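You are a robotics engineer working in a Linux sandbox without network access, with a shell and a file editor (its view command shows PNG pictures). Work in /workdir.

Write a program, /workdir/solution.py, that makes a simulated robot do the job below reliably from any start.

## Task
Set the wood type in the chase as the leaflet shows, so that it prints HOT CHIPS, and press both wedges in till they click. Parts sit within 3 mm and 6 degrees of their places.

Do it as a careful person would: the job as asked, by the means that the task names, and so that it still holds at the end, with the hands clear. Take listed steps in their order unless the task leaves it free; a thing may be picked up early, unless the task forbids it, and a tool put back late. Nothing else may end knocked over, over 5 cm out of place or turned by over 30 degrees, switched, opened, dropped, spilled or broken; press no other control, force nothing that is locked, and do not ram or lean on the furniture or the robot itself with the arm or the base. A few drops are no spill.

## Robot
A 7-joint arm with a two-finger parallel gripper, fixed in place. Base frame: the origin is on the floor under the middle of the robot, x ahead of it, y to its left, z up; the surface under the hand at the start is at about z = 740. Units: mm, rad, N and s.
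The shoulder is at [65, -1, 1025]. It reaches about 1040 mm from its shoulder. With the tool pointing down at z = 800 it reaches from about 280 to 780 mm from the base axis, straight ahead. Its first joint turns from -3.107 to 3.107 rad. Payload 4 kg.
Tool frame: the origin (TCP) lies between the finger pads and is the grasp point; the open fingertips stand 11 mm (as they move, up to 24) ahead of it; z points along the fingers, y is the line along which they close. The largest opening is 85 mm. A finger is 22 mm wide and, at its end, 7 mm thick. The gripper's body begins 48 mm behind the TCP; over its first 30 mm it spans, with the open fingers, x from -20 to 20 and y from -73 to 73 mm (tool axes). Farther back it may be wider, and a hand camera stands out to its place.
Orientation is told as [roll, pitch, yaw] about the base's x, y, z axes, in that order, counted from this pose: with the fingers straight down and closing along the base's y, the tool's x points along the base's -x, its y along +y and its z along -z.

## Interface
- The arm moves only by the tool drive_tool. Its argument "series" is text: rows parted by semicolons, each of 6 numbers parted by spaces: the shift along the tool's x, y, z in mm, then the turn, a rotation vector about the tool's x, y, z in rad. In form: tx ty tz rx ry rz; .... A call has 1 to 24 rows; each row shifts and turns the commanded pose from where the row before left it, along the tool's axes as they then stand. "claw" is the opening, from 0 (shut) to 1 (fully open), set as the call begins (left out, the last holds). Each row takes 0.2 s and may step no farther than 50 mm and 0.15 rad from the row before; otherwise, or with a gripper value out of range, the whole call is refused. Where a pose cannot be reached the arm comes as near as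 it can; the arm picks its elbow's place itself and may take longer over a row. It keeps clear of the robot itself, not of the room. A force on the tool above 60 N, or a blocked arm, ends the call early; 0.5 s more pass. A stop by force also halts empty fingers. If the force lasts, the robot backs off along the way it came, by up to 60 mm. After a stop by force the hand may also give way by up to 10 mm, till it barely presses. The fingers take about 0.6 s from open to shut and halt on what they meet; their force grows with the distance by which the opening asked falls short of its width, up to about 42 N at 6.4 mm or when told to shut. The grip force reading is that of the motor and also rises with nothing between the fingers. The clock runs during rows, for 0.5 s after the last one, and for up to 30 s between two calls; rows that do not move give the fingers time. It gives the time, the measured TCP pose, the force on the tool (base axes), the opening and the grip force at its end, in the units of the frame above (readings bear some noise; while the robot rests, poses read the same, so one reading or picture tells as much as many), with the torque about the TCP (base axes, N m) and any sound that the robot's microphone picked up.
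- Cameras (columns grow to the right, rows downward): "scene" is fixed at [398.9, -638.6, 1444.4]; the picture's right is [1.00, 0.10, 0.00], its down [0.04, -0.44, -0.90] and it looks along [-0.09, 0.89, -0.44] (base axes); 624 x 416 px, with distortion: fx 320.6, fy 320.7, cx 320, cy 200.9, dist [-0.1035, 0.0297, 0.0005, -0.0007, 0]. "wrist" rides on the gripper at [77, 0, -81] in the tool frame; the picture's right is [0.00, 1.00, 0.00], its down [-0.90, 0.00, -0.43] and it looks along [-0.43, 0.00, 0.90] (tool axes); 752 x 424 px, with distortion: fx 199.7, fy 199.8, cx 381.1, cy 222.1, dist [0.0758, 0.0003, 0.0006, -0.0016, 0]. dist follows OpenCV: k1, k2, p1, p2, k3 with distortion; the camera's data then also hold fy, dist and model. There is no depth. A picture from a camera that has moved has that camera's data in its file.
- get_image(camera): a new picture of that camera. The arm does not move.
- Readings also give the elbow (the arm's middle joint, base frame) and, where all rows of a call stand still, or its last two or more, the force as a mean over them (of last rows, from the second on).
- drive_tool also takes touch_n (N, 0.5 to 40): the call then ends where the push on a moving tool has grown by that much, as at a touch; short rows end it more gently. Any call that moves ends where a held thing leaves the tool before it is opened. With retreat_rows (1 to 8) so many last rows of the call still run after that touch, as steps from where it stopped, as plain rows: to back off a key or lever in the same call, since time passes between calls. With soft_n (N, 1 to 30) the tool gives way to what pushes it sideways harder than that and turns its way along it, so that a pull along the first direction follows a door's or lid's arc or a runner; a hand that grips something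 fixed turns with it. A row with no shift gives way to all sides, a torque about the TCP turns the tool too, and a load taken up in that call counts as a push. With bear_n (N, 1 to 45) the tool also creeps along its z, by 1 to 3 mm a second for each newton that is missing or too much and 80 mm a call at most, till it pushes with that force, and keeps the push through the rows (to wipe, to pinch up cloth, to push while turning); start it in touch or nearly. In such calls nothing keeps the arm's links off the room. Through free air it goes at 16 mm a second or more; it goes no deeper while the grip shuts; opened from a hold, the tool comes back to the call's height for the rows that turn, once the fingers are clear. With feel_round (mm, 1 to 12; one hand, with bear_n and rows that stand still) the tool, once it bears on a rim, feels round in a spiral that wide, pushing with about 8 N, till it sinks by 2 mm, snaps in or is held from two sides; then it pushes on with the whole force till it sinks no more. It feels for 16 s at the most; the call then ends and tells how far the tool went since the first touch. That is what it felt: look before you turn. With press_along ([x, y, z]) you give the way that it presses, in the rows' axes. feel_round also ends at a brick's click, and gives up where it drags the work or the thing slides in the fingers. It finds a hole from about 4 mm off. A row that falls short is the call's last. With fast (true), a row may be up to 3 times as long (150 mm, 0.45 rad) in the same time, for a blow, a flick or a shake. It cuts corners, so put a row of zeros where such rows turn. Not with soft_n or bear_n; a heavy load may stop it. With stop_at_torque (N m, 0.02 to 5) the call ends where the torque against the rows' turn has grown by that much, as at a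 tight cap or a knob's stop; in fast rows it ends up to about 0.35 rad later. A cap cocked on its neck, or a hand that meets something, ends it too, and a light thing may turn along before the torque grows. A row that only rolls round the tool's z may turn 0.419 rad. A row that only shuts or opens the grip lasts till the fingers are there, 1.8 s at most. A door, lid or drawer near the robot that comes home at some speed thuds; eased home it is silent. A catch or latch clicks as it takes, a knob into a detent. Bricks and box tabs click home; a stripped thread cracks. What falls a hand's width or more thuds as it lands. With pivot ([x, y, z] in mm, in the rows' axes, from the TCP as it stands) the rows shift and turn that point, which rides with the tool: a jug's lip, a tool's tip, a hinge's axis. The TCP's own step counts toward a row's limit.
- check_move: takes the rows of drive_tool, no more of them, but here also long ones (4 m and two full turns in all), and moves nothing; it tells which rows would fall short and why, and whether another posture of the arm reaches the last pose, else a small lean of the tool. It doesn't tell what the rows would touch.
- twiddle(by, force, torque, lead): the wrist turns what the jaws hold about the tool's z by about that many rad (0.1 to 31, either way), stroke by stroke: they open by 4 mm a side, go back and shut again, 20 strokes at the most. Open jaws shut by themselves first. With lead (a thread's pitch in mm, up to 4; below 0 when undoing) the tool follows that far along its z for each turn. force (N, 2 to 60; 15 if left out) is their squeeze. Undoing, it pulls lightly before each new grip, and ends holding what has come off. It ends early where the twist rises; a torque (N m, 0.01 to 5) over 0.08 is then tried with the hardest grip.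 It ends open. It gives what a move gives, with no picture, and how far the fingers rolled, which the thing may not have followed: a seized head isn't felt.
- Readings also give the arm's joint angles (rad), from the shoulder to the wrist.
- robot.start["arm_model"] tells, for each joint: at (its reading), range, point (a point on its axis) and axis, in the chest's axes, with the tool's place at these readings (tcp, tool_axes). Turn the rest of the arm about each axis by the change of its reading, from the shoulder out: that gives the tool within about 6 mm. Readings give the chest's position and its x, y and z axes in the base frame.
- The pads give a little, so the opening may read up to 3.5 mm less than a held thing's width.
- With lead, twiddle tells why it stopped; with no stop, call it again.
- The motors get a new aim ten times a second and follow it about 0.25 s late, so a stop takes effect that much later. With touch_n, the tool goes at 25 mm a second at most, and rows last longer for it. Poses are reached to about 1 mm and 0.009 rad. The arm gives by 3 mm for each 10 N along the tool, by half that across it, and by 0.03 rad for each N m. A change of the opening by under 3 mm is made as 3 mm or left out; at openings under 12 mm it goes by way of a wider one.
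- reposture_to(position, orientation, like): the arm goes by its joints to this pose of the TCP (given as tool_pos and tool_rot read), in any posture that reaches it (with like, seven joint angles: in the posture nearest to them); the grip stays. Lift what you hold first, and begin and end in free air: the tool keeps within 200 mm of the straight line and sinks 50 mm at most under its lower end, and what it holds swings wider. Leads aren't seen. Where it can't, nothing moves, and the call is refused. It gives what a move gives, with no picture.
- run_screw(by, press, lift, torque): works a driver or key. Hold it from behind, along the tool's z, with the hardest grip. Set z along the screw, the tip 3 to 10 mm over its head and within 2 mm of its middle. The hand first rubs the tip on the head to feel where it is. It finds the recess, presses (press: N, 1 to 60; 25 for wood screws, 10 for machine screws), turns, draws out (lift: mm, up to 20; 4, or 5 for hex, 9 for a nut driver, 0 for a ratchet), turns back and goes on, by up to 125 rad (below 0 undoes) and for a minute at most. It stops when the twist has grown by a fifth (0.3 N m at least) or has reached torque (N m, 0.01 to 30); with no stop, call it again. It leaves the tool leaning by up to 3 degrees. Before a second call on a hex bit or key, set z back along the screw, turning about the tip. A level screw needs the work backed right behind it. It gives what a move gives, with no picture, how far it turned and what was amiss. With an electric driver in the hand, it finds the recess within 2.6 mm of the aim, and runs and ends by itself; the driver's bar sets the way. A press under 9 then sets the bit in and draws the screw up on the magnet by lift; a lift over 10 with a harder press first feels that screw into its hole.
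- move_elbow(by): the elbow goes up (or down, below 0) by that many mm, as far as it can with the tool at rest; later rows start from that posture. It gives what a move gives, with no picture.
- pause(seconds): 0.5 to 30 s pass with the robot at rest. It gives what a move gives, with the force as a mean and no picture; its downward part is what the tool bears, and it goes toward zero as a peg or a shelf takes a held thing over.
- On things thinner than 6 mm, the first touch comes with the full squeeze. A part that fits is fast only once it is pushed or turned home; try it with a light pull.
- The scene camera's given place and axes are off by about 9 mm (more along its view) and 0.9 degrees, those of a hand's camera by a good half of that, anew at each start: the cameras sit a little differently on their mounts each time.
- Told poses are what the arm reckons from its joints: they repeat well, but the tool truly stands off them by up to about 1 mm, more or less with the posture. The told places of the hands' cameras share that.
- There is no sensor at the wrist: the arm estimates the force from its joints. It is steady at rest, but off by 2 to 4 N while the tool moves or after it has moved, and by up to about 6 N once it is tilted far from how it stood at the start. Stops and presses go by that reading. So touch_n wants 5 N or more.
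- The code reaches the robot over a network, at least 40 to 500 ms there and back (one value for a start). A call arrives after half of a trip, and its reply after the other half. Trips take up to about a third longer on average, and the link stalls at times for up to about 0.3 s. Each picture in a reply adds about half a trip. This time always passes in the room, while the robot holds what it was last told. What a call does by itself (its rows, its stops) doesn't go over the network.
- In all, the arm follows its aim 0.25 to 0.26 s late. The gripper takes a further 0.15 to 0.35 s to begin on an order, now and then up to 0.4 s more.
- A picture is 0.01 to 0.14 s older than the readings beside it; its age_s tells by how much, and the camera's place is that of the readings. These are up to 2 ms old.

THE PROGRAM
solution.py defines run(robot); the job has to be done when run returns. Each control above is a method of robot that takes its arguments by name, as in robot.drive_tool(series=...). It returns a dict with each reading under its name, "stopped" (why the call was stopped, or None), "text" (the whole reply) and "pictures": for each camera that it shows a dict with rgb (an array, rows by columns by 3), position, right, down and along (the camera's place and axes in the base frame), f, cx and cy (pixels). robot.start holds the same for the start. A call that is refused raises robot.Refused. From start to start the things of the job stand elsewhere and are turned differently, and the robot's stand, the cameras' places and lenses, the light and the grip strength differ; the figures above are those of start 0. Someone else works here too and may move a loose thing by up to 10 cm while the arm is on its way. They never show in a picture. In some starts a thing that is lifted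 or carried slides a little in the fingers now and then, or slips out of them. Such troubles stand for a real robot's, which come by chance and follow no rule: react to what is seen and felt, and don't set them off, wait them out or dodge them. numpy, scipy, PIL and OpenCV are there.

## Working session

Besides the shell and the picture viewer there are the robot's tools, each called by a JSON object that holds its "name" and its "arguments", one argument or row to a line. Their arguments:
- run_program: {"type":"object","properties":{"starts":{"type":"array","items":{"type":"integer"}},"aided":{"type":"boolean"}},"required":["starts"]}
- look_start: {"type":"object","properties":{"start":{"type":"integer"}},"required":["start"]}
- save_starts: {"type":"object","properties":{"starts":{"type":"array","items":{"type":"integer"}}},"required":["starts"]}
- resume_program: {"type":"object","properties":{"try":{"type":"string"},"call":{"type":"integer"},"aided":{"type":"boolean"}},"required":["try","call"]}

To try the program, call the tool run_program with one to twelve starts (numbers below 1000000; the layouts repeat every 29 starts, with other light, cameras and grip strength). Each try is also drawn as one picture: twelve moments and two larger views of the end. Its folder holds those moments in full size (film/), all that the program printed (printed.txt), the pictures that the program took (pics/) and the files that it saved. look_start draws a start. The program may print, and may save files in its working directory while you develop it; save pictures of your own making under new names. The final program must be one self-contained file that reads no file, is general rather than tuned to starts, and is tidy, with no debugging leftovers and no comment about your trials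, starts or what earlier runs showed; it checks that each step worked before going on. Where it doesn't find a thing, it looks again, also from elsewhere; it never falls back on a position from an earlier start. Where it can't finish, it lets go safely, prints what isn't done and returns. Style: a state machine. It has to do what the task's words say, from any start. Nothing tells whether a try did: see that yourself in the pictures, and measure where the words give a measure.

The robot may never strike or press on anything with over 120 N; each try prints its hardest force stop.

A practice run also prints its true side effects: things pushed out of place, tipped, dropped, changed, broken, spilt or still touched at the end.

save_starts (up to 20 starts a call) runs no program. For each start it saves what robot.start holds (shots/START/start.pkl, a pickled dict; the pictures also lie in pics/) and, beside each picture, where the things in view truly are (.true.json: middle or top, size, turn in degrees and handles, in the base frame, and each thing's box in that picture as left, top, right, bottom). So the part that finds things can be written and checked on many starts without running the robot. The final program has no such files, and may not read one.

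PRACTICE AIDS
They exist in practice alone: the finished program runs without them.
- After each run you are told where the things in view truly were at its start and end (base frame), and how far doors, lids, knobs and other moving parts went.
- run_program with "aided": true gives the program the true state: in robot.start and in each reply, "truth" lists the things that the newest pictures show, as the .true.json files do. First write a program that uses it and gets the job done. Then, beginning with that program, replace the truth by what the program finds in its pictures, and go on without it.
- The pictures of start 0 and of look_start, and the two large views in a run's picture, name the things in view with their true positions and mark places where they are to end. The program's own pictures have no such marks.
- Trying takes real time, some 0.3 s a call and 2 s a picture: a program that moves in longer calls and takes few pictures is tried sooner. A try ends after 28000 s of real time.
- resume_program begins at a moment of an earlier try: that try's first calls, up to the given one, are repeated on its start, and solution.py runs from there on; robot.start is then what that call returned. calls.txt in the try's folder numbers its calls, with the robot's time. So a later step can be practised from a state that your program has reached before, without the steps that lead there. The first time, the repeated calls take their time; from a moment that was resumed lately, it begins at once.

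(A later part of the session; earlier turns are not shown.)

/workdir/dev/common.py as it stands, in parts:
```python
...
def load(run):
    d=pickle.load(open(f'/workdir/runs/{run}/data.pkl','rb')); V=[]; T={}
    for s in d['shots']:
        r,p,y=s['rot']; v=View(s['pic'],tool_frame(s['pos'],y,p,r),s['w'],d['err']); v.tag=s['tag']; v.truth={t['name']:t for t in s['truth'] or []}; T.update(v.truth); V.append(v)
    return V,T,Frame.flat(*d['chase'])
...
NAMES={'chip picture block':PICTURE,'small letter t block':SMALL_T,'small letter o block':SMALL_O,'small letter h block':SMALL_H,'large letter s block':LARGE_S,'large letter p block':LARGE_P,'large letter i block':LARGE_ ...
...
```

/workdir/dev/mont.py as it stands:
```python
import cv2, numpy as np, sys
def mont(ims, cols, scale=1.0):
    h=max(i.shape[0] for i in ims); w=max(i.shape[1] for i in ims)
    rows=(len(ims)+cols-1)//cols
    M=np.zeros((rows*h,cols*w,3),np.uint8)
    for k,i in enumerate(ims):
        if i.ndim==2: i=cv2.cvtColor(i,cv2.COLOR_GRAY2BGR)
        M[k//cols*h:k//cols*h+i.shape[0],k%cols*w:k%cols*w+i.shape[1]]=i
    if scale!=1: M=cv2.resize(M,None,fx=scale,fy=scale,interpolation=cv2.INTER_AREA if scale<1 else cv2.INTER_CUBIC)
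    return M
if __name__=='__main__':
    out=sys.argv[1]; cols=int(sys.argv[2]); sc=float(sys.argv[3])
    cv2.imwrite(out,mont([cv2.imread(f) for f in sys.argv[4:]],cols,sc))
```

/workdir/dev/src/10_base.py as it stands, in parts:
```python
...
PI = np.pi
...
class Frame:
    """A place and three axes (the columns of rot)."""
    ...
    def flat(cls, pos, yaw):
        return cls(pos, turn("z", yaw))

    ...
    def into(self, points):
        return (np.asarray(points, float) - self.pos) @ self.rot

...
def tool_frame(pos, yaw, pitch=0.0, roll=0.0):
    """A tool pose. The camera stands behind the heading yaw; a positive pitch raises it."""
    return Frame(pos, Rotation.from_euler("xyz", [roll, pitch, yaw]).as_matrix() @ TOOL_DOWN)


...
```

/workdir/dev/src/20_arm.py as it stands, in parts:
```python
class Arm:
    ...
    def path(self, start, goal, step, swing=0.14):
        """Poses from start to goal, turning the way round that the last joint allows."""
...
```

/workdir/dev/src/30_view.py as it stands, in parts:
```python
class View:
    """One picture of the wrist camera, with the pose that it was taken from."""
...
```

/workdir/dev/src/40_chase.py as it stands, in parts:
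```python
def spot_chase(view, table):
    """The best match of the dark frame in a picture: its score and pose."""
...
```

```bash
cd /workdir; python3 dev/brief.py 010; grep -n -B7 -A8 "TROUBLE" runs/010_start10/log.txt | cut -c1-260
```

```text
== 010_start10
 leaflet [-12. 150.   0.] -45.7 0.86 suspects [[267.0, 219.0]]
 pictu:in/.82 s-2.9,-0.4 =0. | sT:in/.77 s-1.1,-1.9 =0.2 | sO:sh/p0.6/.65 sO:in/.73 s-0.6,-0.2 =0.8 | sH:sh/p-0.15/.75 sH:in/.76 s-4.2,-0.6 =0.7 | 
  R -0.2 0.1 0.9 0.5 []
 short:ti/.96 short:in/.97 s-1.3,-0.0 
  !!TROUBLE the short wedge does not go down into the channel
 
  !! found ('short wedge', 'upright', array([   0.3, -138.5,   17. ]), np.float32(1.0), np.float64(0.0))
 
  R -0.1 0.3 0.3 -0.2 []
 short:in/.97 s-0.0,0.5 =-1.1 | snap S:in/.95 s-2.4,4.1 =-0.3 | P:in/.8 s2.5,-0.8 =0.6 | I:in/.88 s-1.3,-3.7 =0.4 | H:in/.89 s-3.1,1.4 =0.8 | C:sh/p-0.15/.77 C:in/.93 s-0.8,-1.1 =0.8 | 
  R -0.5 0.0 -0.0 -0.2 -0.4 -0.4 0.2 0.1 0.7 1.1 []
 longw:sh/p0/.97 
  !!TROUBLE the arm was stopped on its way (stopped in row 8: the held thing left the tool; the commanded pose is now the measured one)
 
  !! found ('long wedge', 'other side', array([-137.4, -109.2,    8. ]), np.float32(1.0), np.float64(0.0))
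 
  R -0.2 0.4 0.3 0.1 -0.2 0.0 0.4 0.3 1.0 1.3 []
 longw:ti/.97 longw:in/.96 s-1.1,-0.5 =-0.9 | snap 
  R -0.4 0.3 0.2 -0.1 -0.4 -0.1 0.3 0.3 0.4 0.3 -0.2 []
 cpu 49
== 010_start12
 leaflet [  2. 142.   0.] -46.8 0.87 suspects [[285.0, 106.0], [266.0, 218.0], [208.0, 224.0], [196.0, 271.0]]
 pictu:in/.84 s-2.3,0.2 =0.2 | sT:in/.8 s-1.5,-1.5 =1.1 | sO:in/.77 s-0.8,-1.1 =0.4 | sH:in/.76 s-0.8,-0.6 =0.8 | 
  R 0.2 0.9 1.0 1.4 []
 short:sh/p0.15/.92/r2.7 short:ti/.97 
  !!TROUBLE the arm was stopped on its way (stopped in row 13: the held thing left the tool; the commanded pose is now the measured one)
 
  !! found ('short wedge', 'other side', array([   7.2, -140.9,    8. ]), np.float32(1.0), np.float64(0.0))
 
  R -0.0 0.7 0.8 1.2 []
 short:sh/p0/.93 short:ti/.96 short:in/.99 s-0.6,1.0 =-1.3 | snap S:in/.94 s-1.6,-0.5 =0.9 | P:sh/p-0.3/.88 P:in/.89 s3.8,-1.5 =1.5 | ADJ =-0. | I:sh/p0.3/.83 I:in/.92 s2.3,-2.8 =-0.1 | H:sh/p0.9/.87 H:in/.89 
  !!TROUBLE the arm was stopped on its way (stopped in row 3: the held thing left the tool; the commanded pose is now the measured one)
 
  !!TROUBLE the large H has slipped out
 
  !! found ('large H', 'upright', array([ -18.1, -158.4,   11.4]), np.float32(0.83), np.float64(0.0))
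 
  R -0.0 0.4 0.2 -0.1 -0.7 -0.0 -0.8 0.5 []
 H:in/.89 s-1.9,-1.5 =1.5 | ADJ =-1.1 | C:in/.86 s-2.1,-0.0 =0.4 | 
  R 0.1 0.5 0.3 -0.0 -0.6 -0.1 -0.8 -1.1 -1.1 0.4 []
 longw:sh/p0/.96 longw:ti/.98 
  !!TROUBLE the arm was stopped on its way (stopped in row 20: the held thing left the tool; the commanded pose is now the measured one)
 
  !!TROUBLE the long wedge has slipped out
 
  !! found ('long wedge', 'side', array([  62.9, -185.8,    8. ]), np.float32(1.0), np.float64(0.0))
 
  R 0.0 0.3 0.3 -0.1 -0.7 -0.1 -0.9 -1.2 -1.2 0.4 []
 longw:ti/.87 longw:in/.99 s-0.9,0.5 =-1. | snap 
  R 0.0 0.3 0.2 -0.2 -0.8 -0.1 -0.9 -1.2 -1.2 0.2 -0.6 []
 cpu 67
== 010_start14
 leaflet [  0. 156.   0.] -41.0 0.86 suspects [[267.0, 219.0]]
 pictu:in/.79 s-2.1,0.1 =0.4 | sT:in/.78 
  !!TROUBLE the small T is not in the grip as it should be
 
  R 0.1 []
 sT:in/.78 s-2.1,-1.6 =-0.4 | sO:in/.74 s-0.5,-0.8 =-0.8 | sH:in/.7 s-0.7,-0.1 =-0.1 | 
  R -0.3 -0.6 -0.6 -0.1 []
 short:ti/.95 short:in/.97 s1.6,-0.3 =-1.4 | snap S:in/.94 s-0.4,-0.0 =0.2 | P:in/.87 s-2.0,0.2 =0.4 | I:in/.82 s-1.1,-2.7 =-1.4 | H:in/.8 s-1.0,0.4 =-1. | C:in/.86 s1.9,0.0 =0.6 | 
  R -0.5 -0.9 -0.9 -0.9 -0.7 -0.2 -0.9 -0.8 -1.0 0.6 []
 longw:ti/.98 longw:in/.95 s-0.3,0.4 =-1.2 | snap 
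  R -0.3 -0.7 -0.8 -0.7 -0.6 -0.1 -0.7 -0.8 -0.9 0.4 -0.6 []
 cpu 37
== 010_start25
 leaflet [-96. 166.   0.] -41.0 0.86 suspects [[266.0, 220.0]]
 pictu:in/.83 s3.0,1.3 =1.4 | ADJ =-0.1 | sT:sh/p0.15/.74 sT:in/.78 s0.7,-1.5 =-0.5 | sO:sh/p-0.3/.77 sO:in/.75 s0.7,1.2 =-0.1 | sH:in/.74 s-0.9,-0.9 =1.7 | ADJ =0.5 | 
  R -0.4 -0.7 0.2 0.9 []
 short:sh/p0/.95 short:ti/.97 short:in/.97 s0.2,0.1 =-0.7 | snap S:in/.88 s1.9,6.2 =-0.2 | P:in/.88 s1.7,0.7 =0.2 | I:sh/p0.3/.88 I:in/.93 s0.8,-2.9 =-0.8 | H:sh/p0.15/.85 H:in/.91 s1.9,-0.8 =-0.6 | C:in/.93 
  !!TROUBLE the arm was stopped on its way (stopped in row 2: the held thing left the tool; the commanded pose is now the measured one)
 
  !!TROUBLE the arm was stopped on its way (stopped in row 1: the held thing left the tool; the commanded pose is now the measured one)
 
  !! found ('large C', 'upright', array([ 157.5, -195.9,   11.4]), np.float32(0.59), np.float64(0.0))
 
  R -0.4 -0.7 0.3 0.4 -0.4 -0.3 -0.7 0.2 -0.1 []
 C:in/.94 s0.9,4.3 =-1.8 | ADJ =0.8 | 
  R -0.2 -0.6 0.4 0.5 -0.4 -0.0 -0.6 -0.3 -0.6 1.1 []
 longw:sh/p0/.97 longw:ti/.98 longw:in/.98 s0.3,0.0 =-1. | snap 
  R -0.2 -0.5 0.5 0.4 -0.4 -0.0 -0.5 -0.4 -0.7 0.5 -0.5 []
 cpu 41
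189-  155 t280 rows1 cl0 at[0.8,-139.0,44.2] miss[-0.3,-0.1,0.1] rpy[0.1,-0.1,-162.3] F[-0.3,-0.0,-0.6] w30.0 j[0.9,-2.4]  T[-1.3,-139.2,16.7]/0  
190-INSERT short wedge
191-  156 t281 rows3  at[1.1,-139.0,94.5] miss[0.0,-0.2,50.4] rpy[0.1,-0.1,-162.3] F[-0.5,-0.1,-2.4] w30.0 j[1.0,-2.3]  T[-2.7,-0.2,-0.6]/0  
192-  157 t283 rows7  at[74.3,30.5,94.2] miss[73.2,169.4,-0.1] rpy[0.1,-0.2,180.0] F[0.2,-0.9,-2.0] w30.0 j[1.2,-2.1]  T[-2.6,0.2,-0.3]/0  
193-  158 t284 rows1  at[74.3,30.5,82.9] miss[-0.3,0.3,-11.3] rpy[0.2,-0.2,180.0] F[-0.2,-0.2,-1.4] w30.0 j[1.2,-2.1]  T[-2.6,0.2,-0.0]/0  
194- slide -1.3 -0.0
195-  160 t288 rows11 to12 at[74.8,30.1,63.6] miss[0.2,-0.1,-18.7] rpy[-0.2,-0.2,-180.0] F[-0.8,0.4,-1.0] w30.0 j[1.2,-2.2]  T[-1.1,-0.3,-0.7]/1 stopped in row 11: the force on the tool changed by as much as was asked; the commanded pose now lies on the row's 
196:TROUBLE the short wedge does not go down into the channel
197-RECOVER short wedge
198-  161 t289 rows3  at[75.6,30.6,95.4] miss[0.8,0.4,31.8] rpy[-0.2,-0.2,-180.0] F[-0.6,0.6,-2.3] w30.0 j[1.2,-2.1]  T[-1.2,-0.0,-0.5]/1  
199-SET_DOWN short wedge
200-  162 t291 rows7  at[-0.1,-140.2,93.8] miss[-75.7,-170.8,-1.6] rpy[0.3,-0.3,-162.9] F[-1.1,-0.1,-2.1] w30.0 j[1.0,-2.3]  T[-1.7,0.1,0.1]/0  
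201-  163 t292 rows1  at[0.3,-140.2,84.1] miss[-0.1,-0.2,-9.9] rpy[0.3,-0.3,-162.9] F[-1.5,-0.1,-1.0] w30.0 j[0.9,-2.3]  T[-0.6,0.0,-0.2]/0  
202-  164 t294 rows7 to8 at[0.9,-139.4,49.6] miss[0.1,0.4,-34.6] rpy[0.2,-0.1,-162.5] F[-1.3,-0.2,-1.4] w30.0 j[0.9,-2.3]  T[-1.2,-0.7,0.3]/0  
203-  165 t296 rows9 to6 at[0.4,-139.3,44.0] miss[-0.5,0.4,-6.2] rpy[0.1,-0.1,-162.5] F[-1.5,0.1,-1.0] w30.0 j[0.9,-2.3]  T[-1.5,-0.2,-0.1]/0 stopped in row 7: the force on the tool changed by as much as was asked; the commanded pose now lies on the row's line
204-  166 t298 rows1 cl0.46 at[0.4,-139.3,44.0] miss[0.0,0.0,0.0] rpy[0.1,-0.1,-162.5] F[-1.6,-0.0,-1.3] w38.6 j[0.9,-2.3]  T[-1.5,-0.2,-0.1]/0  
--
373-PICK long wedge
374-  294 t522 rows2 cl0.51 at[-238.9,-76.5,55.7] miss[-0.0,0.1,-13.0] rpy[0.2,0.2,-103.0] F[-0.9,0.9,-0.6] w43.3 j[1.2,-1.4]  T[-240.3,-78.7,7.7]/90  
375-  295 t524 rows6 to10 at[-238.9,-76.1,26.4] miss[-0.0,0.5,-30.2] rpy[0.2,0.2,-103.0] F[-0.7,0.1,-1.2] w43.3 j[1.2,-1.4]  T[-240.3,-78.7,7.7]/90  
376-  296 t526 rows1 cl0 at[-239.1,-76.4,26.4] miss[-0.2,0.3,-0.3] rpy[0.1,-0.1,-103.0] F[-0.4,0.5,-1.3] w33.9 j[1.2,-1.4]  T[-240.3,-78.7,7.7]/90  
377-SET_DOWN long wedge
378-  297 t527 rows2  at[-238.7,-76.6,76.2] miss[0.2,0.0,49.5] rpy[0.0,-0.2,-103.0] F[-0.4,0.9,-2.9] w33.9 j[1.3,-1.4]  T[-0.8,-1.0,-0.1]/90  
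379-  298 t529 rows12  at[-78.3,-119.7,76.4] miss[160.6,-43.0,-0.0] rpy[0.1,0.3,-52.0] F[-1.2,0.1,-2.0] w0.0 j[1.1,-0.6]  T[-61.0,9.4,-50.3]/90 stopped in row 8: the held thing left the tool; the commanded pose is now the measured one {'stopped in row 8': 'the
380:TROUBLE the arm was stopped on its way (stopped in row 8: the held thing left the tool; the commanded pose is now the measured one)
381-RECOVER long wedge
382-  299 t530 rows1  at[-78.1,-119.4,76.6] miss[0.1,0.3,0.2] rpy[0.1,0.3,-52.1] F[-1.3,-0.1,-2.0] w0.0 j[1.2,-0.6]  T[-139.2,-110.4,7.7]/90  
383-SEARCH long wedge
384-  300 t534 rows15 cl1 at[-97.6,-143.4,124.9] miss[-19.4,-24.0,48.3] rpy[-0.2,0.0,50.2] F[-0.4,0.1,-2.4] w85.0 j[1.5,1.0]  T[-139.2,-110.4,7.7]/90  
385-  302 t539 rows17 cl1 at[-91.1,-92.6,124.7] miss[6.4,50.4,-0.3] rpy[0.1,0.2,-64.4] F[-0.3,-1.1,-2.5] w85.0 j[1.2,-0.7]  T[-139.2,-110.4,7.7]/90  
386-  304 t543 rows17 cl1 at[-48.5,-119.0,124.7] miss[42.7,-26.5,-0.2] rpy[-0.1,-0.2,-179.3] F[-1.9,0.6,-2.8] w85.0 j[1.0,-2.4]  T[-139.2,-110.4,7.7]/90  
387- found ('long wedge', 'other side', array([-137.4, -109.2,    8. ]), np.float32(1.0), np.float64(0.0))
388- cpu 6.3
```

```bash
cd /workdir; grep -n -B4 -A7 "TROUBLE" runs/010_start12/log.txt | cut -c1-260
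```

```text
154-  126 t246 rows1 cl0 at[-49.0,-146.3,27.5] miss[-0.6,-0.1,0.3] rpy[0.1,48.7,-28.3] F[-2.5,-1.3,-0.8] w30.0 j[-0.1,2.1]  T[-61.0,-139.4,7.4]/90  
155-SET_DOWN short wedge
156-  127 t247 rows3  at[-48.6,-146.1,78.1] miss[-0.2,0.0,50.9] rpy[0.1,48.6,-28.2] F[-2.5,-0.9,-2.5] w30.0 j[0.0,2.0]  T[0.5,-0.5,-1.2]/90  
157-  128 t250 rows24  at[-45.1,-100.2,105.5] miss[3.3,46.0,27.9] rpy[-0.1,0.0,-59.9] F[-1.8,0.5,-0.6] w0.0 j[0.9,0.5]  T[50.7,-35.7,-74.8]/90 stopped in row 13: the held thing left the tool; the commanded pose is now the measured one {'stopped in row 13': 'th
158:TROUBLE the arm was stopped on its way (stopped in row 13: the held thing left the tool; the commanded pose is now the measured one)
159-RECOVER short wedge
160-  129 t251 rows1  at[-45.1,-100.2,105.5] miss[0.0,0.0,0.0] rpy[-0.1,0.0,-59.9] F[-1.7,-0.3,-0.1] w0.0 j[0.9,0.5]  T[8.3,-140.7,7.4]/90  
161-SEARCH short wedge
162-  130 t256 rows15 cl1 at[-68.3,-118.6,124.5] miss[-23.2,-18.4,19.0] rpy[0.0,-0.2,38.9] F[-1.3,-2.5,0.2] w85.1 j[1.0,1.8]  T[8.3,-140.7,7.4]/90  
163-  132 t261 rows17 cl1 at[-52.5,-71.3,125.0] miss[15.9,47.5,0.3] rpy[-0.1,-0.1,-75.7] F[-2.9,-1.3,0.4] w85.1 j[1.1,0.2]  T[8.3,-140.7,7.4]/90  
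164-  134 t266 rows17 cl1 at[-15.7,-105.8,124.8] miss[36.9,-34.6,-0.2] rpy[-0.2,-0.1,169.8] F[-2.3,0.2,-0.9] w85.1 j[1.1,-1.4]  T[8.3,-140.7,7.4]/90  
165- found ('short wedge', 'other side', array([   7.2, -140.9,    8. ]), np.float32(1.0), np.float64(0.0))
--
369-  294 t586 rows7 to10 at[-0.4,-140.1,35.2] miss[0.2,-0.4,-30.2] rpy[0.1,0.0,-79.3] F[-3.4,-1.3,1.9] w55.1 j[1.1,-0.9]  T[1.2,-139.3,11.4]/0  
370-  295 t588 rows1 cl0 at[0.1,-139.7,35.6] miss[0.5,0.1,0.2] rpy[0.1,0.1,-79.3] F[-3.6,-1.1,1.5] w45.9 j[1.1,-0.9]  T[-0.2,-139.3,11.4]/0  
371-INSERT large H
372-  296 t589 rows3  at[-0.4,-139.6,86.4] miss[0.0,0.2,51.0] rpy[0.2,0.3,-79.3] F[-1.9,-0.4,0.4] w35.1 j[1.1,-0.8]  T[-16.1,-18.8,-50.8]/0 stopped in row 3: the held thing left the tool; the commanded pose is now the measured one {'stopped in row 3': 'the hel
373:TROUBLE the arm was stopped on its way (stopped in row 3: the held thing left the tool; the commanded pose is now the measured one)
374-RECOVER large H
375-  297 t590 rows1  at[-0.5,-139.7,86.4] miss[-0.1,-0.1,0.0] rpy[0.1,0.2,-79.3] F[-2.8,-0.6,0.2] w0.0 j[1.2,-0.8]  T[-16.0,-18.7,-50.8]/0  
376-SET_DOWN large H
377-  298 t594 rows14  at[-0.6,-139.5,85.3] miss[-0.1,0.2,-1.1] rpy[0.0,0.1,-169.8] F[-0.8,-1.3,0.7] w0.0 j[0.9,-2.2]  T[-15.9,-18.9,-49.7]/0  
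378-  299 t595 rows1  at[0.2,-140.4,75.7] miss[0.5,-0.7,-9.8] rpy[0.0,0.1,-169.7] F[-2.2,-1.2,1.8] w0.0 j[0.9,-2.2]  T[-16.7,-18.0,-40.1]/0  
379-  300 t598 rows7 to8 at[0.1,-139.3,46.3] miss[-0.0,0.9,-29.4] rpy[0.0,0.1,-169.7] F[-2.5,-0.6,2.2] w0.0 j[0.9,-2.2]  T[-17.2,-18.4,-10.7]/2 stopped in row 7: the force on the tool changed by as much as was asked; the commanded pose now lies on the row's li
380:TROUBLE the large H has slipped out
381-RECOVER large H
382-  301 t599 rows2  at[0.4,-139.4,73.9] miss[0.4,-0.1,27.6] rpy[-0.1,0.1,-169.7] F[-3.4,-2.4,0.8] w0.0 j[0.9,-2.2]  T[-17.2,-157.7,11.4]/0  
383-SEARCH large H
384-  302 t606 rows24 cl1 at[-22.1,-154.7,119.8] miss[-22.5,-15.3,45.9] rpy[0.0,0.2,11.2] F[-1.6,-2.1,0.7] w84.7 j[1.4,0.6]  T[-17.2,-157.7,11.4]/0  
385-  303 t607 rows4 cl1 at[-25.3,-156.9,125.6] miss[-3.6,-2.5,6.5] rpy[0.1,0.1,34.8] F[-2.3,-0.4,-0.3] w84.7 j[1.5,1.0]  T[-17.2,-157.7,11.4]/0  
386-  305 t612 rows17 cl1 at[-5.2,-109.9,126.1] miss[19.7,46.8,0.8] rpy[0.0,-0.1,-79.7] F[-2.7,-2.4,-1.0] w84.7 j[1.3,-0.7]  T[-17.2,-157.7,11.4]/0  
387-  307 t617 rows17 cl1 at[29.1,-147.6,126.4] miss[34.3,-37.8,1.0] rpy[-0.1,0.2,165.6] F[-1.6,-1.6,1.1] w84.7 j[1.0,-2.4]  T[-17.2,-157.7,11.4]/0  
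--
475-  371 t746 rows1 cl0 at[-11.3,-151.1,25.0] miss[0.1,0.2,0.2] rpy[-0.1,54.1,-124.7] F[-1.3,-1.5,1.6] w45.9 j[1.3,-3.1]  T[-3.1,-137.9,7.4]/90  
476-SET_DOWN long wedge
477-  372 t748 rows3  at[-11.6,-151.2,74.5] miss[-0.2,0.1,49.7] rpy[-0.1,54.1,-124.7] F[-1.6,-1.7,-1.8] w45.9 j[1.3,-2.9]  T[0.8,2.1,-1.1]/90  
478-  373 t753 rows20  at[16.5,-137.4,80.4] miss[27.9,13.9,5.4] rpy[0.2,-36.3,-169.7] F[-3.4,-1.0,0.0] w34.8 j[1.0,-1.6]  T[66.0,-46.0,-55.5]/90 stopped in row 20: the held thing left the tool; the commanded pose is now the measured one {'stopped in row 20': '
479:TROUBLE the arm was stopped on its way (stopped in row 20: the held thing left the tool; the commanded pose is now the measured one)
480-RECOVER long wedge
481-  374 t754 rows1  at[16.6,-137.4,80.5] miss[0.1,0.0,0.1] rpy[0.2,-36.1,-169.7] F[-3.6,-1.1,0.0] w0.0 j[1.0,-1.6]  T[64.3,-44.6,-59.5]/90  
482-SET_DOWN long wedge
483-  375 t759 rows15  at[-13.4,-142.7,74.8] miss[-30.0,-5.3,-5.7] rpy[0.3,54.1,-169.8] F[-3.0,-1.6,-0.2] w0.0 j[1.5,-2.7]  T[64.1,-44.8,-50.4]/90  
484-  376 t761 rows1  at[-13.1,-142.4,64.9] miss[0.3,0.2,-10.0] rpy[-0.6,53.9,-170.0] F[-2.7,-1.7,0.2] w0.0 j[1.5,-2.7]  T[63.9,-45.3,-40.4]/90  
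485-  377 t763 rows7 to8 at[-13.9,-142.4,31.3] miss[-0.6,0.0,-33.7] rpy[0.3,54.1,-169.3] F[-2.7,-1.3,0.3] w0.0 j[1.5,-2.7]  T[64.7,-45.2,-6.9]/90  
486-  378 t766 rows9 to6 at[-14.0,-142.2,22.5] miss[-0.6,0.2,-8.5] rpy[0.2,54.1,-169.4] F[-3.1,-1.6,1.2] w0.0 j[1.4,-2.8]  T[64.7,-45.4,1.9]/90  
487:TROUBLE the long wedge has slipped out
488-RECOVER long wedge
489-  379 t767 rows4  at[-13.7,-142.0,73.6] miss[-0.2,0.4,52.6] rpy[0.3,54.0,-169.3] F[-4.0,-1.3,0.0] w0.0 j[1.5,-2.7]  T[64.2,-185.1,7.4]/90  
490-SEARCH long wedge
491-  380 t773 rows24 cl1 at[-18.5,-99.5,125.4] miss[-5.0,42.8,52.3] rpy[-0.1,0.0,-51.6] F[-3.1,-1.6,-0.6] w85.1 j[1.3,-0.2]  T[64.2,-185.1,7.4]/90  
492-  381 t777 rows14 cl1 at[-22.7,-156.3,125.1] miss[-4.6,-56.3,0.1] rpy[0.1,0.1,34.7] F[-1.0,0.1,-0.9] w85.1 j[1.4,1.0]  T[64.2,-185.1,7.4]/90  
493-  383 t782 rows17 cl1 at[-2.9,-109.0,125.4] miss[19.9,47.4,0.4] rpy[-0.2,-0.1,-79.8] F[-2.8,-1.3,-0.6] w85.1 j[1.2,-0.7]  T[64.2,-185.1,7.4]/90  
494-  385 t786 rows17 cl1 at[31.1,-146.5,125.8] miss[34.3,-36.9,0.7] rpy[-0.3,-0.1,165.5] F[-0.6,-1.3,0.1] w85.1 j[0.9,-2.3]  T[64.2,-185.1,7.4]/90  
```

```bash
cd /workdir; for r in runs/010_*; do echo $r; grep -A40 "^INSERT.*wedge" $r/log.txt | grep -E " to12| to35|slide| set " | cut -c1-175; done
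```

```text
runs/010_start10
 slide -1.3 -0.0
  160 t288 rows11 to12 at[74.8,30.1,63.6] miss[0.2,-0.1,-18.7] rpy[-0.2,-0.2,-180.0] F[-0.8,0.4,-1.0] w30.0 j[1.2,-2.2]  T[-1.1,-0.3,-0.7]/1 stopped in row 11: the force on th
 slide -0.0 0.5
  186 t345 rows11 to12 at[74.6,29.2,54.2] miss[-0.1,-0.8,-28.8] rpy[0.2,0.0,-180.0] F[-0.6,-2.1,2.4] w30.0 j[1.2,-2.2]  T[-1.3,0.1,-0.5]/0  
 set [-1.1  0.4  0. ] 0.4 1.0
  192 t354 rows10 to35 at[75.3,30.5,65.7] miss[0.3,0.4,-6.0] rpy[-0.1,0.1,180.0] F[1.4,-6.2,18.8] w0.0 j[1.2,-2.1]  T[72.0,29.2,24.7]/1  {'heard': 'snap'}
 slide -2.4 4.1
 set [-0.3  0.2  0. ] 0.5 0.78
 slide -1.1 -0.5
  331 t598 rows11 to12 at[75.3,-22.9,51.4] miss[0.5,-0.7,-28.5] rpy[0.0,-0.2,-179.6] F[-1.7,-3.5,4.1] w46.0 j[0.9,-2.1]  T[-1.6,0.5,-0.7]/0  
 set [-0.9  0.1  0. ] 0.2 1.0
  337 t608 rows10 to35 at[74.8,-22.0,65.7] miss[-0.2,0.1,-6.0] rpy[-0.2,0.0,180.0] F[-0.6,-7.9,21.8] w0.0 j[1.0,-2.1]  T[72.8,-22.4,24.7]/1  {'heard': 'snap'}
runs/010_start12
 slide -0.6 1.0
  178 t370 rows11 to12 at[75.0,30.4,53.6] miss[0.0,0.4,-28.9] rpy[-0.2,-0.3,179.7] F[-3.5,-1.1,3.6] w30.0 j[1.2,-2.0]  T[1.5,0.0,-0.6]/0  
 set [-1.3 -0.2  0. ] -0.8 1.0
  184 t380 rows10 to35 at[75.7,31.2,65.3] miss[0.7,1.1,-6.4] rpy[-0.1,0.0,-180.0] F[-0.9,-6.0,18.6] w0.0 j[1.3,-2.0]  T[75.9,30.5,24.4]/1  {'heard': 'snap'}
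 slide -1.6 -0.5
 set [ 0.9 -0.6  0. ] 0.1 0.86
 slide -0.9 0.5
  414 t856 rows11 to12 at[75.3,-22.2,51.8] miss[0.0,-0.1,-28.7] rpy[-0.4,0.0,-179.8] F[-5.7,0.3,3.0] w45.9 j[1.0,-2.0]  T[1.9,0.3,-0.9]/0  
 set [-1.  -0.2  0. ] -0.1 1.0
  420 t866 rows10 to35 at[74.9,-21.6,65.3] miss[-0.1,0.5,-6.4] rpy[-0.3,0.1,-179.9] F[-1.4,-7.5,18.9] w0.0 j[1.1,-2.0]  T[75.3,-21.1,24.4]/0  {'heard': 'snap'}
runs/010_start14
 slide 1.6 -0.3
  142 t234 rows11 to12 at[73.0,30.3,56.0] miss[-1.0,-0.0,-26.6] rpy[0.2,0.0,-179.6] F[0.8,-3.7,8.7] w30.1 j[0.9,-1.9]  T[-2.2,-0.1,-2.7]/0  
 set [-1.4 -0.8  0. ] 0.6 1.0
  148 t243 rows10 to35 at[75.4,30.5,65.3] miss[0.4,0.4,-6.4] rpy[-0.1,0.1,179.8] F[3.0,-5.7,18.9] w0.0 j[0.9,-1.9]  T[73.2,30.1,24.6]/0  {'heard': 'snap'}
 slide -0.4 -0.0
 set [ 0.2 -0.3  0. ] 0.5 0.82
 slide -0.3 0.4
  255 t408 rows11 to12 at[75.1,-21.8,50.9] miss[-0.6,0.3,-28.5] rpy[0.4,-0.2,179.9] F[-0.3,-1.4,3.5] w46.1 j[0.7,-1.8]  T[-0.9,-0.3,-0.8]/0  
 set [-1.2 -0.2  0. ] -0.7 1.0
  261 t417 rows10 to35 at[75.3,-21.4,65.3] miss[0.3,0.7,-6.4] rpy[-0.2,0.1,179.9] F[2.5,-8.0,22.2] w0.0 j[0.8,-1.8]  T[73.2,-22.3,24.6]/0  {'heard': 'snap'}
runs/010_start25
 slide 0.2 0.1
  185 t336 rows11 to12 at[74.9,30.7,53.3] miss[-0.3,0.6,-28.9] rpy[-0.3,0.0,-179.9] F[-0.8,0.1,3.7] w29.9 j[1.1,-1.3]  T[0.8,0.1,0.0]/0  
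 set [-0.7 -0.3  0. ] 0.3 1.0
  191 t345 rows10 to35 at[75.5,31.3,66.4] miss[0.5,1.2,-5.3] rpy[-0.2,-0.1,-180.0] F[-0.1,-4.5,18.0] w0.0 j[1.2,-1.3]  T[74.9,31.6,25.2]/1  {'heard': 'snap'}
 slide 1.9 6.2
 set [-0.2 -0.6  0. ] 0.4 0.83
 slide 0.3 0.0
  363 t667 rows11 to12 at[75.1,-21.3,51.5] miss[-0.3,0.7,-28.6] rpy[-0.1,-0.1,179.9] F[-0.4,-0.1,3.9] w46.0 j[1.0,-1.3]  T[0.6,-0.1,-0.2]/0  
 set [-1.  -0.5  0. ] -0.5 1.0
  369 t677 rows10 to35 at[75.3,-21.1,65.9] miss[0.3,1.0,-5.8] rpy[-0.5,-0.1,179.9] F[-0.3,-6.1,20.1] w0.0 j[1.0,-1.3]  T[74.9,-20.7,25.2]/0  {'heard': 'snap'}
```

```bash
cd /workdir; ls runs/010_start10 | head -20; ls runs/010_start10/film | head -30; tail -c 1800 runs/010_start10/printed.txt; grep -A12 -m1 "^--- 160" runs/010_start10/texts.txt | cut -c1-400
```

```text
calls.txt
film
film.png
log.txt
looks.jsonl
pics
printed.txt
solution.py
texts.txt
00_0s.png
01_27s.png
02_81s.png
03_110s.png
04_138s.png
05_178s.png
06_212s.png
07_267s.png
08_334s.png
09_415s.png
10_518s.png
11_617s.png
INSERT: the short wedge does not go down into the channel
SET_DOWN: the arm was stopped on its way (stopped in row 8: the held thing left the tool; the commanded pose is now the measured one)
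The type is set and both wedges have clicked.
--- 160
clock: 287.6
tool_pos: [437.6, 456.7, 803.9]
tool_rot: [-0.004, -0.003, 2.355]
force: [-0.3, 0.9, -1.0]
wrist_torque: [-0.17, -0.02, -0.02]
grip_width: 30.0
finger_force: 24.9
joint angles: [0.501, 1.065, -0.836, 1.236, 0.782, 1.161, -2.155]
elbow: [384.1, 169.1, 1233.0]
joints allow a turn about the tool's z of: [1.92, -5.411]
chest position: [-0.0, -0.0, 1024.8]
chest axes: [[1.0, 0.0, 0.0], [0.0, 1.0, 0.0], [0.0, 0.0, 1.0]]
```

```bash
cd /workdir; python3 - <<'E'
import json
d=json.load(open('shots/0/pics/000_wrist.true.json')) if __import__('os').path.exists('shots/0/pics/000_wrist.true.json') else None
import glob
f=sorted(glob.glob('shots/0/**/*.true.json',recursive=True)); print(f)
d=json.load(open(f[0]))
L=d if isinstance(d,list) else d.get('things',d)
for t in L: print(json.dumps(t)[:230])
E
```

```text
['shots/0/pics/000_scene.true.json', 'shots/0/pics/000_wrist.true.json']
{"name": "chip picture block", "centre": [188.0, 695.0, 752.0], "size": [70.0, 30.0, 23.0], "yaw": -146.0, "tilt": 0, "foot_top_z": [740.0, 763.0], "box": [295, 199, 312, 208]}
{"name": "small letter t block", "centre": [114.0, 488.0, 752.0], "size": [24.0, 30.0, 23.0], "yaw": -116.0, "tilt": 0, "foot_top_z": [740.0, 763.0], "box": [275, 221, 284, 229]}
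{"name": "small letter o block", "centre": [237.0, 602.0, 752.0], "size": [26.0, 30.0, 23.0], "yaw": -65.0, "tilt": 0, "foot_top_z": [740.0, 763.0], "box": [307, 210, 315, 217]}
{"name": "small letter h block", "centre": [90.0, 685.0, 752.0], "size": [28.0, 30.0, 23.0], "yaw": 35.0, "tilt": 0, "foot_top_z": [740.0, 763.0], "box": [279, 200, 287, 207]}
{"name": "large letter s block", "centre": [375.0, 268.0, 752.0], "size": [29.0, 46.0, 23.0], "yaw": -146.0, "tilt": 0, "foot_top_z": [740.0, 763.0], "box": [332, 254, 346, 268]}
{"name": "large letter p block", "centre": [172.0, 511.0, 752.0], "size": [31.0, 46.0, 23.0], "yaw": -125.0, "tilt": 0, "foot_top_z": [740.0, 763.0], "box": [287, 218, 301, 228]}
{"name": "large letter i block", "centre": [605.0, 394.0, 752.0], "size": [18.0, 46.0, 23.0], "yaw": 144.0, "tilt": 0, "foot_top_z": [740.0, 763.0], "box": [395, 238, 405, 249]}
{"name": "large letter h block", "centre": [292.0, 664.0, 752.0], "size": [36.0, 46.0, 23.0], "yaw": 12.0, "tilt": 0, "foot_top_z": [740.0, 763.0], "box": [321, 203, 329, 212]}
{"name": "large letter c block", "centre": [320.0, 312.0, 752.0], "size": [33.0, 46.0, 23.0], "yaw": -112.0, "tilt": 0, "foot_top_z": [740.0, 763.0], "box": [317, 247, 332, 258]}
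{"name": "short wedge", "centre": [280.0, 419.0, 748.0], "size": [16.0, 30.0, 34.0], "yaw": 149.0, "tilt": 90, "foot_top_z": [740.0, 756.0], "box": [312, 233, 323, 241]}
{"name": "long wedge", "centre": [131.0, 591.0, 748.0], "size": [16.0, 46.0, 34.0], "yaw": -80.0, "tilt": 90, "foot_top_z": [740.0, 756.0], "box": [282, 211, 293, 217]}
{"name": "tube lid", "centre": [-52.0, 641.0, 748.0], "size": [52.0, 52.0, 16.0], "yaw": -45.0, "tilt": 0, "foot_top_z": [740.0, 756.0], "box": [246, 204, 257, 211]}
{"name": "tube lid", "centre": [10.0, 704.0, 748.0], "size": [52.0, 52.0, 16.0], "yaw": -45.0, "tilt": 0, "foot_top_z": [740.0, 756.0], "box": [262, 198, 273, 205]}
```

```bash
cd /workdir; cat dev/t11.py | head -50; python3 - <<'E'
import json,glob,numpy as np
names={}
for s in range(29):
    T={}
    for f in glob.glob(f'shots/{s}/pics/*.true.json'):
        d=json.load(open(f)); L=d if isinstance(d,list) else d.get('things',d)
        for t in L: T[(t['name'],tuple(t['centre']))]=t
    oth=[t for t in T.values() if 'block' not in t['name'] and 'wedge' not in t['name']]
    parts=[t for t in T.values() if t not in oth]
    print(s,[(t['name'],t['centre'][:2],t['size'],int(min(np.linalg.norm(np.subtract(t['centre'],p['centre'])[:2]) for p in parts))) for t in oth][:3] if s<6 else [int(min(np.linalg.norm(np.subtract(t['centre'],p['centre'])[:2]) for p in parts)) for t in oth],end='; ')
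E
```

```text
from common import *
class FA(Arm):
    def __init__(s): s.shoulder=np.array([60,0,1025.]); s.aim=tool_frame([0,0,0],-PI/4)
import collections
tot=collections.Counter()
for s in range(29):
    d=pickle.load(open(f'../shots/{s}/start.pkl','rb')); r,p,y=d['tool_rot']
    sc,c=spot_chase(View(d['pictures']['wrist'],tool_frame(d['tool_pos'],y,p,r),85,np.zeros(6)),740)
    if sc<.44: print(s,'nochase'); continue
    c=Frame.flat(c.pos,-PI/4); T={t['name']:t for cam in('scene','wrist') for t in json.load(open(f'../shots/{s}/pics/000_{cam}.true.json'))['things']}
    L=c*Frame([-60,170,0])
    if 'title type leaflet' in T: t=T['title type leaflet']; L=Frame.flat([*t['centre'][:2],740],np.radians(t['yaw']))*Frame([0,-99,0])
    else: L=c*Frame([-60,230,0])
    loose={NAMES[n]:true_part(t) for n,t in T.items() if n in NAMES}; placed={}; out=[]; t0=time.time(); arm=FA()
    for k in KINDS:
        for it in range(6):
            P=Planner(arm,c,L,loose,placed,[])
            try:
                g=P.grasp_for(k); room=P.room(g.tool,g)
                out.append(g.purpose[0]+('' if g.part.kind is k else 'N')+(f'{g.pitch:.2f}'[1:] if g.pitch and g.purpose=='shift' else '')+(f'({room:.0f})' if room<3 else '')); tot[g.purpose]+=1
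                del loose[g.part.kind]
                if g.purpose=='insert': placed[k]=Part(k,c*place_of(k)[1],1); break
                tool=Planner(arm,c,L,loose,placed,[]).free_place(g); loose[g.part.kind]=Part(g.part.kind,tool*g.held,1)
            except Trouble as e: out.append(str(e)); break
        out.append('|')
    print(s,c.pos[:2].round(),''.join(out),round(time.time()-t0,1))
print(tot)
0 [('tube lid', [-52.0, 641.0], [52.0, 52.0, 16.0], 148), ('tube lid', [10.0, 704.0], [52.0, 52.0, 16.0], 82)]; 1 []; 2 [('tube lid', [19.0, 571.0], [52.0, 52.0, 16.0], 115), ('tube lid', [81.0, 633.0], [52.0, 52.0, 16.0], 95), ('tube lid', [144.0, 695.0], [52.0, 52.0, 16.0], 142)]; 3 []; 4 [('proof card', [673.0, 468.0], [90.0, 70.0, 2.0], 154)]; 5 []; 6 [150, 113, 146]; 7 []; 8 []; 9 [165, 185, 246, 238]; 10 [191, 162]; 11 [217, 125]; 12 []; 13 [200, 170, 278]; 14 [224]; 15 [260, 256, 193, 340, 311]; 16 [142, 99, 311, 123]; 17 []; 18 [243]; 19 [162, 130]; 20 []; 21 []; 22 []; 23 [141, 132, 183, 208, 210]; 24 [300]; 25 [170, 184, 234, 250, 260]; 26 []; 27 [218]; 28 [310]; 
```

View /workdir/runs/010_start10/film/11_617s.png

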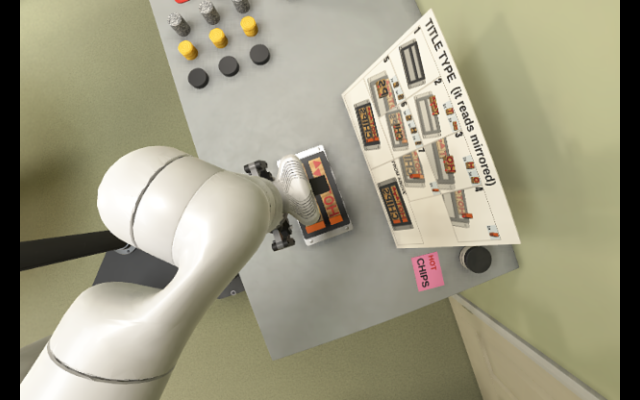

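```bash
cd /workdir/dev; cat > t20.py <<'E'
from common import *
import collections
R=collections.defaultdict(list); PX=[]
for s in range(29):
    d=pickle.load(open(f'../shots/{s}/start.pkl','rb')); r,p,y=d['tool_rot']
    sc,c=spot_chase(View(d['pictures']['wrist'],tool_frame(d['tool_pos'],y,p,r),85,np.zeros(6)),740)
    if sc<.44: print(s,'nochase'); continue
    c=Frame.flat(c.pos,-PI/4); T={(t['name'],tuple(t['centre'])):t for cam in('scene','wrist') for t in json.load(open(f'../shots/{s}/pics/000_{cam}.true.json'))['things']}
    for t in T.values():
        q=c.into(t['centre']).round().astype(int)
        if t['name'] in NAMES: PX.append(q)
        else: R[t['name'],tuple(t['size'])].append((s,int(q[0]),int(q[1])))
PX=np.array(PX); print('parts',PX.min(0),PX.max(0))
for k,v in R.items():
    v=sorted(v,key=lambda e:abs(e[1])); print(k,len(v),v[:4])
E
python3 t20.py
```

```text
20 nochase
parts [-354 -216    8] [338 202  12]
('tube lid', (52.0, 52.0, 16.0)) 25 [(9, -390, -176), (9, -390, -87), (9, -390, 0), (25, -392, -175)]
('fake chip stack', (39.0, 39.0, 36.0)) 9 [(9, -470, -176), (25, -472, -176), (25, -472, -88), (2, -477, -90)]
('proof card', (90.0, 70.0, 2.0)) 6 [(14, 270, 215), (19, 277, 206), (27, 279, 205), (24, 286, 207)]
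('title type leaflet', (420.0, 193.0, 265.0)) 7 [(23, -34, 270), (28, -36, 253), (16, -47, 221), (6, -56, 263)]
```

```bash
cd /workdir; python3 - <<'E'
import cv2,numpy as np
ims=[cv2.imread(f'shots/{s}/pics/000_scene.png')[90:330,130:530] for s in (0,2,9,16)]
ims=[cv2.resize(i,None,fx=1.6,fy=1.6,interpolation=cv2.INTER_CUBIC) for i in ims]
cv2.imwrite('/tmp/a.png',np.vstack([np.hstack(ims[:2]),np.hstack(ims[2:])]))
E
```

```text
(no output)
```

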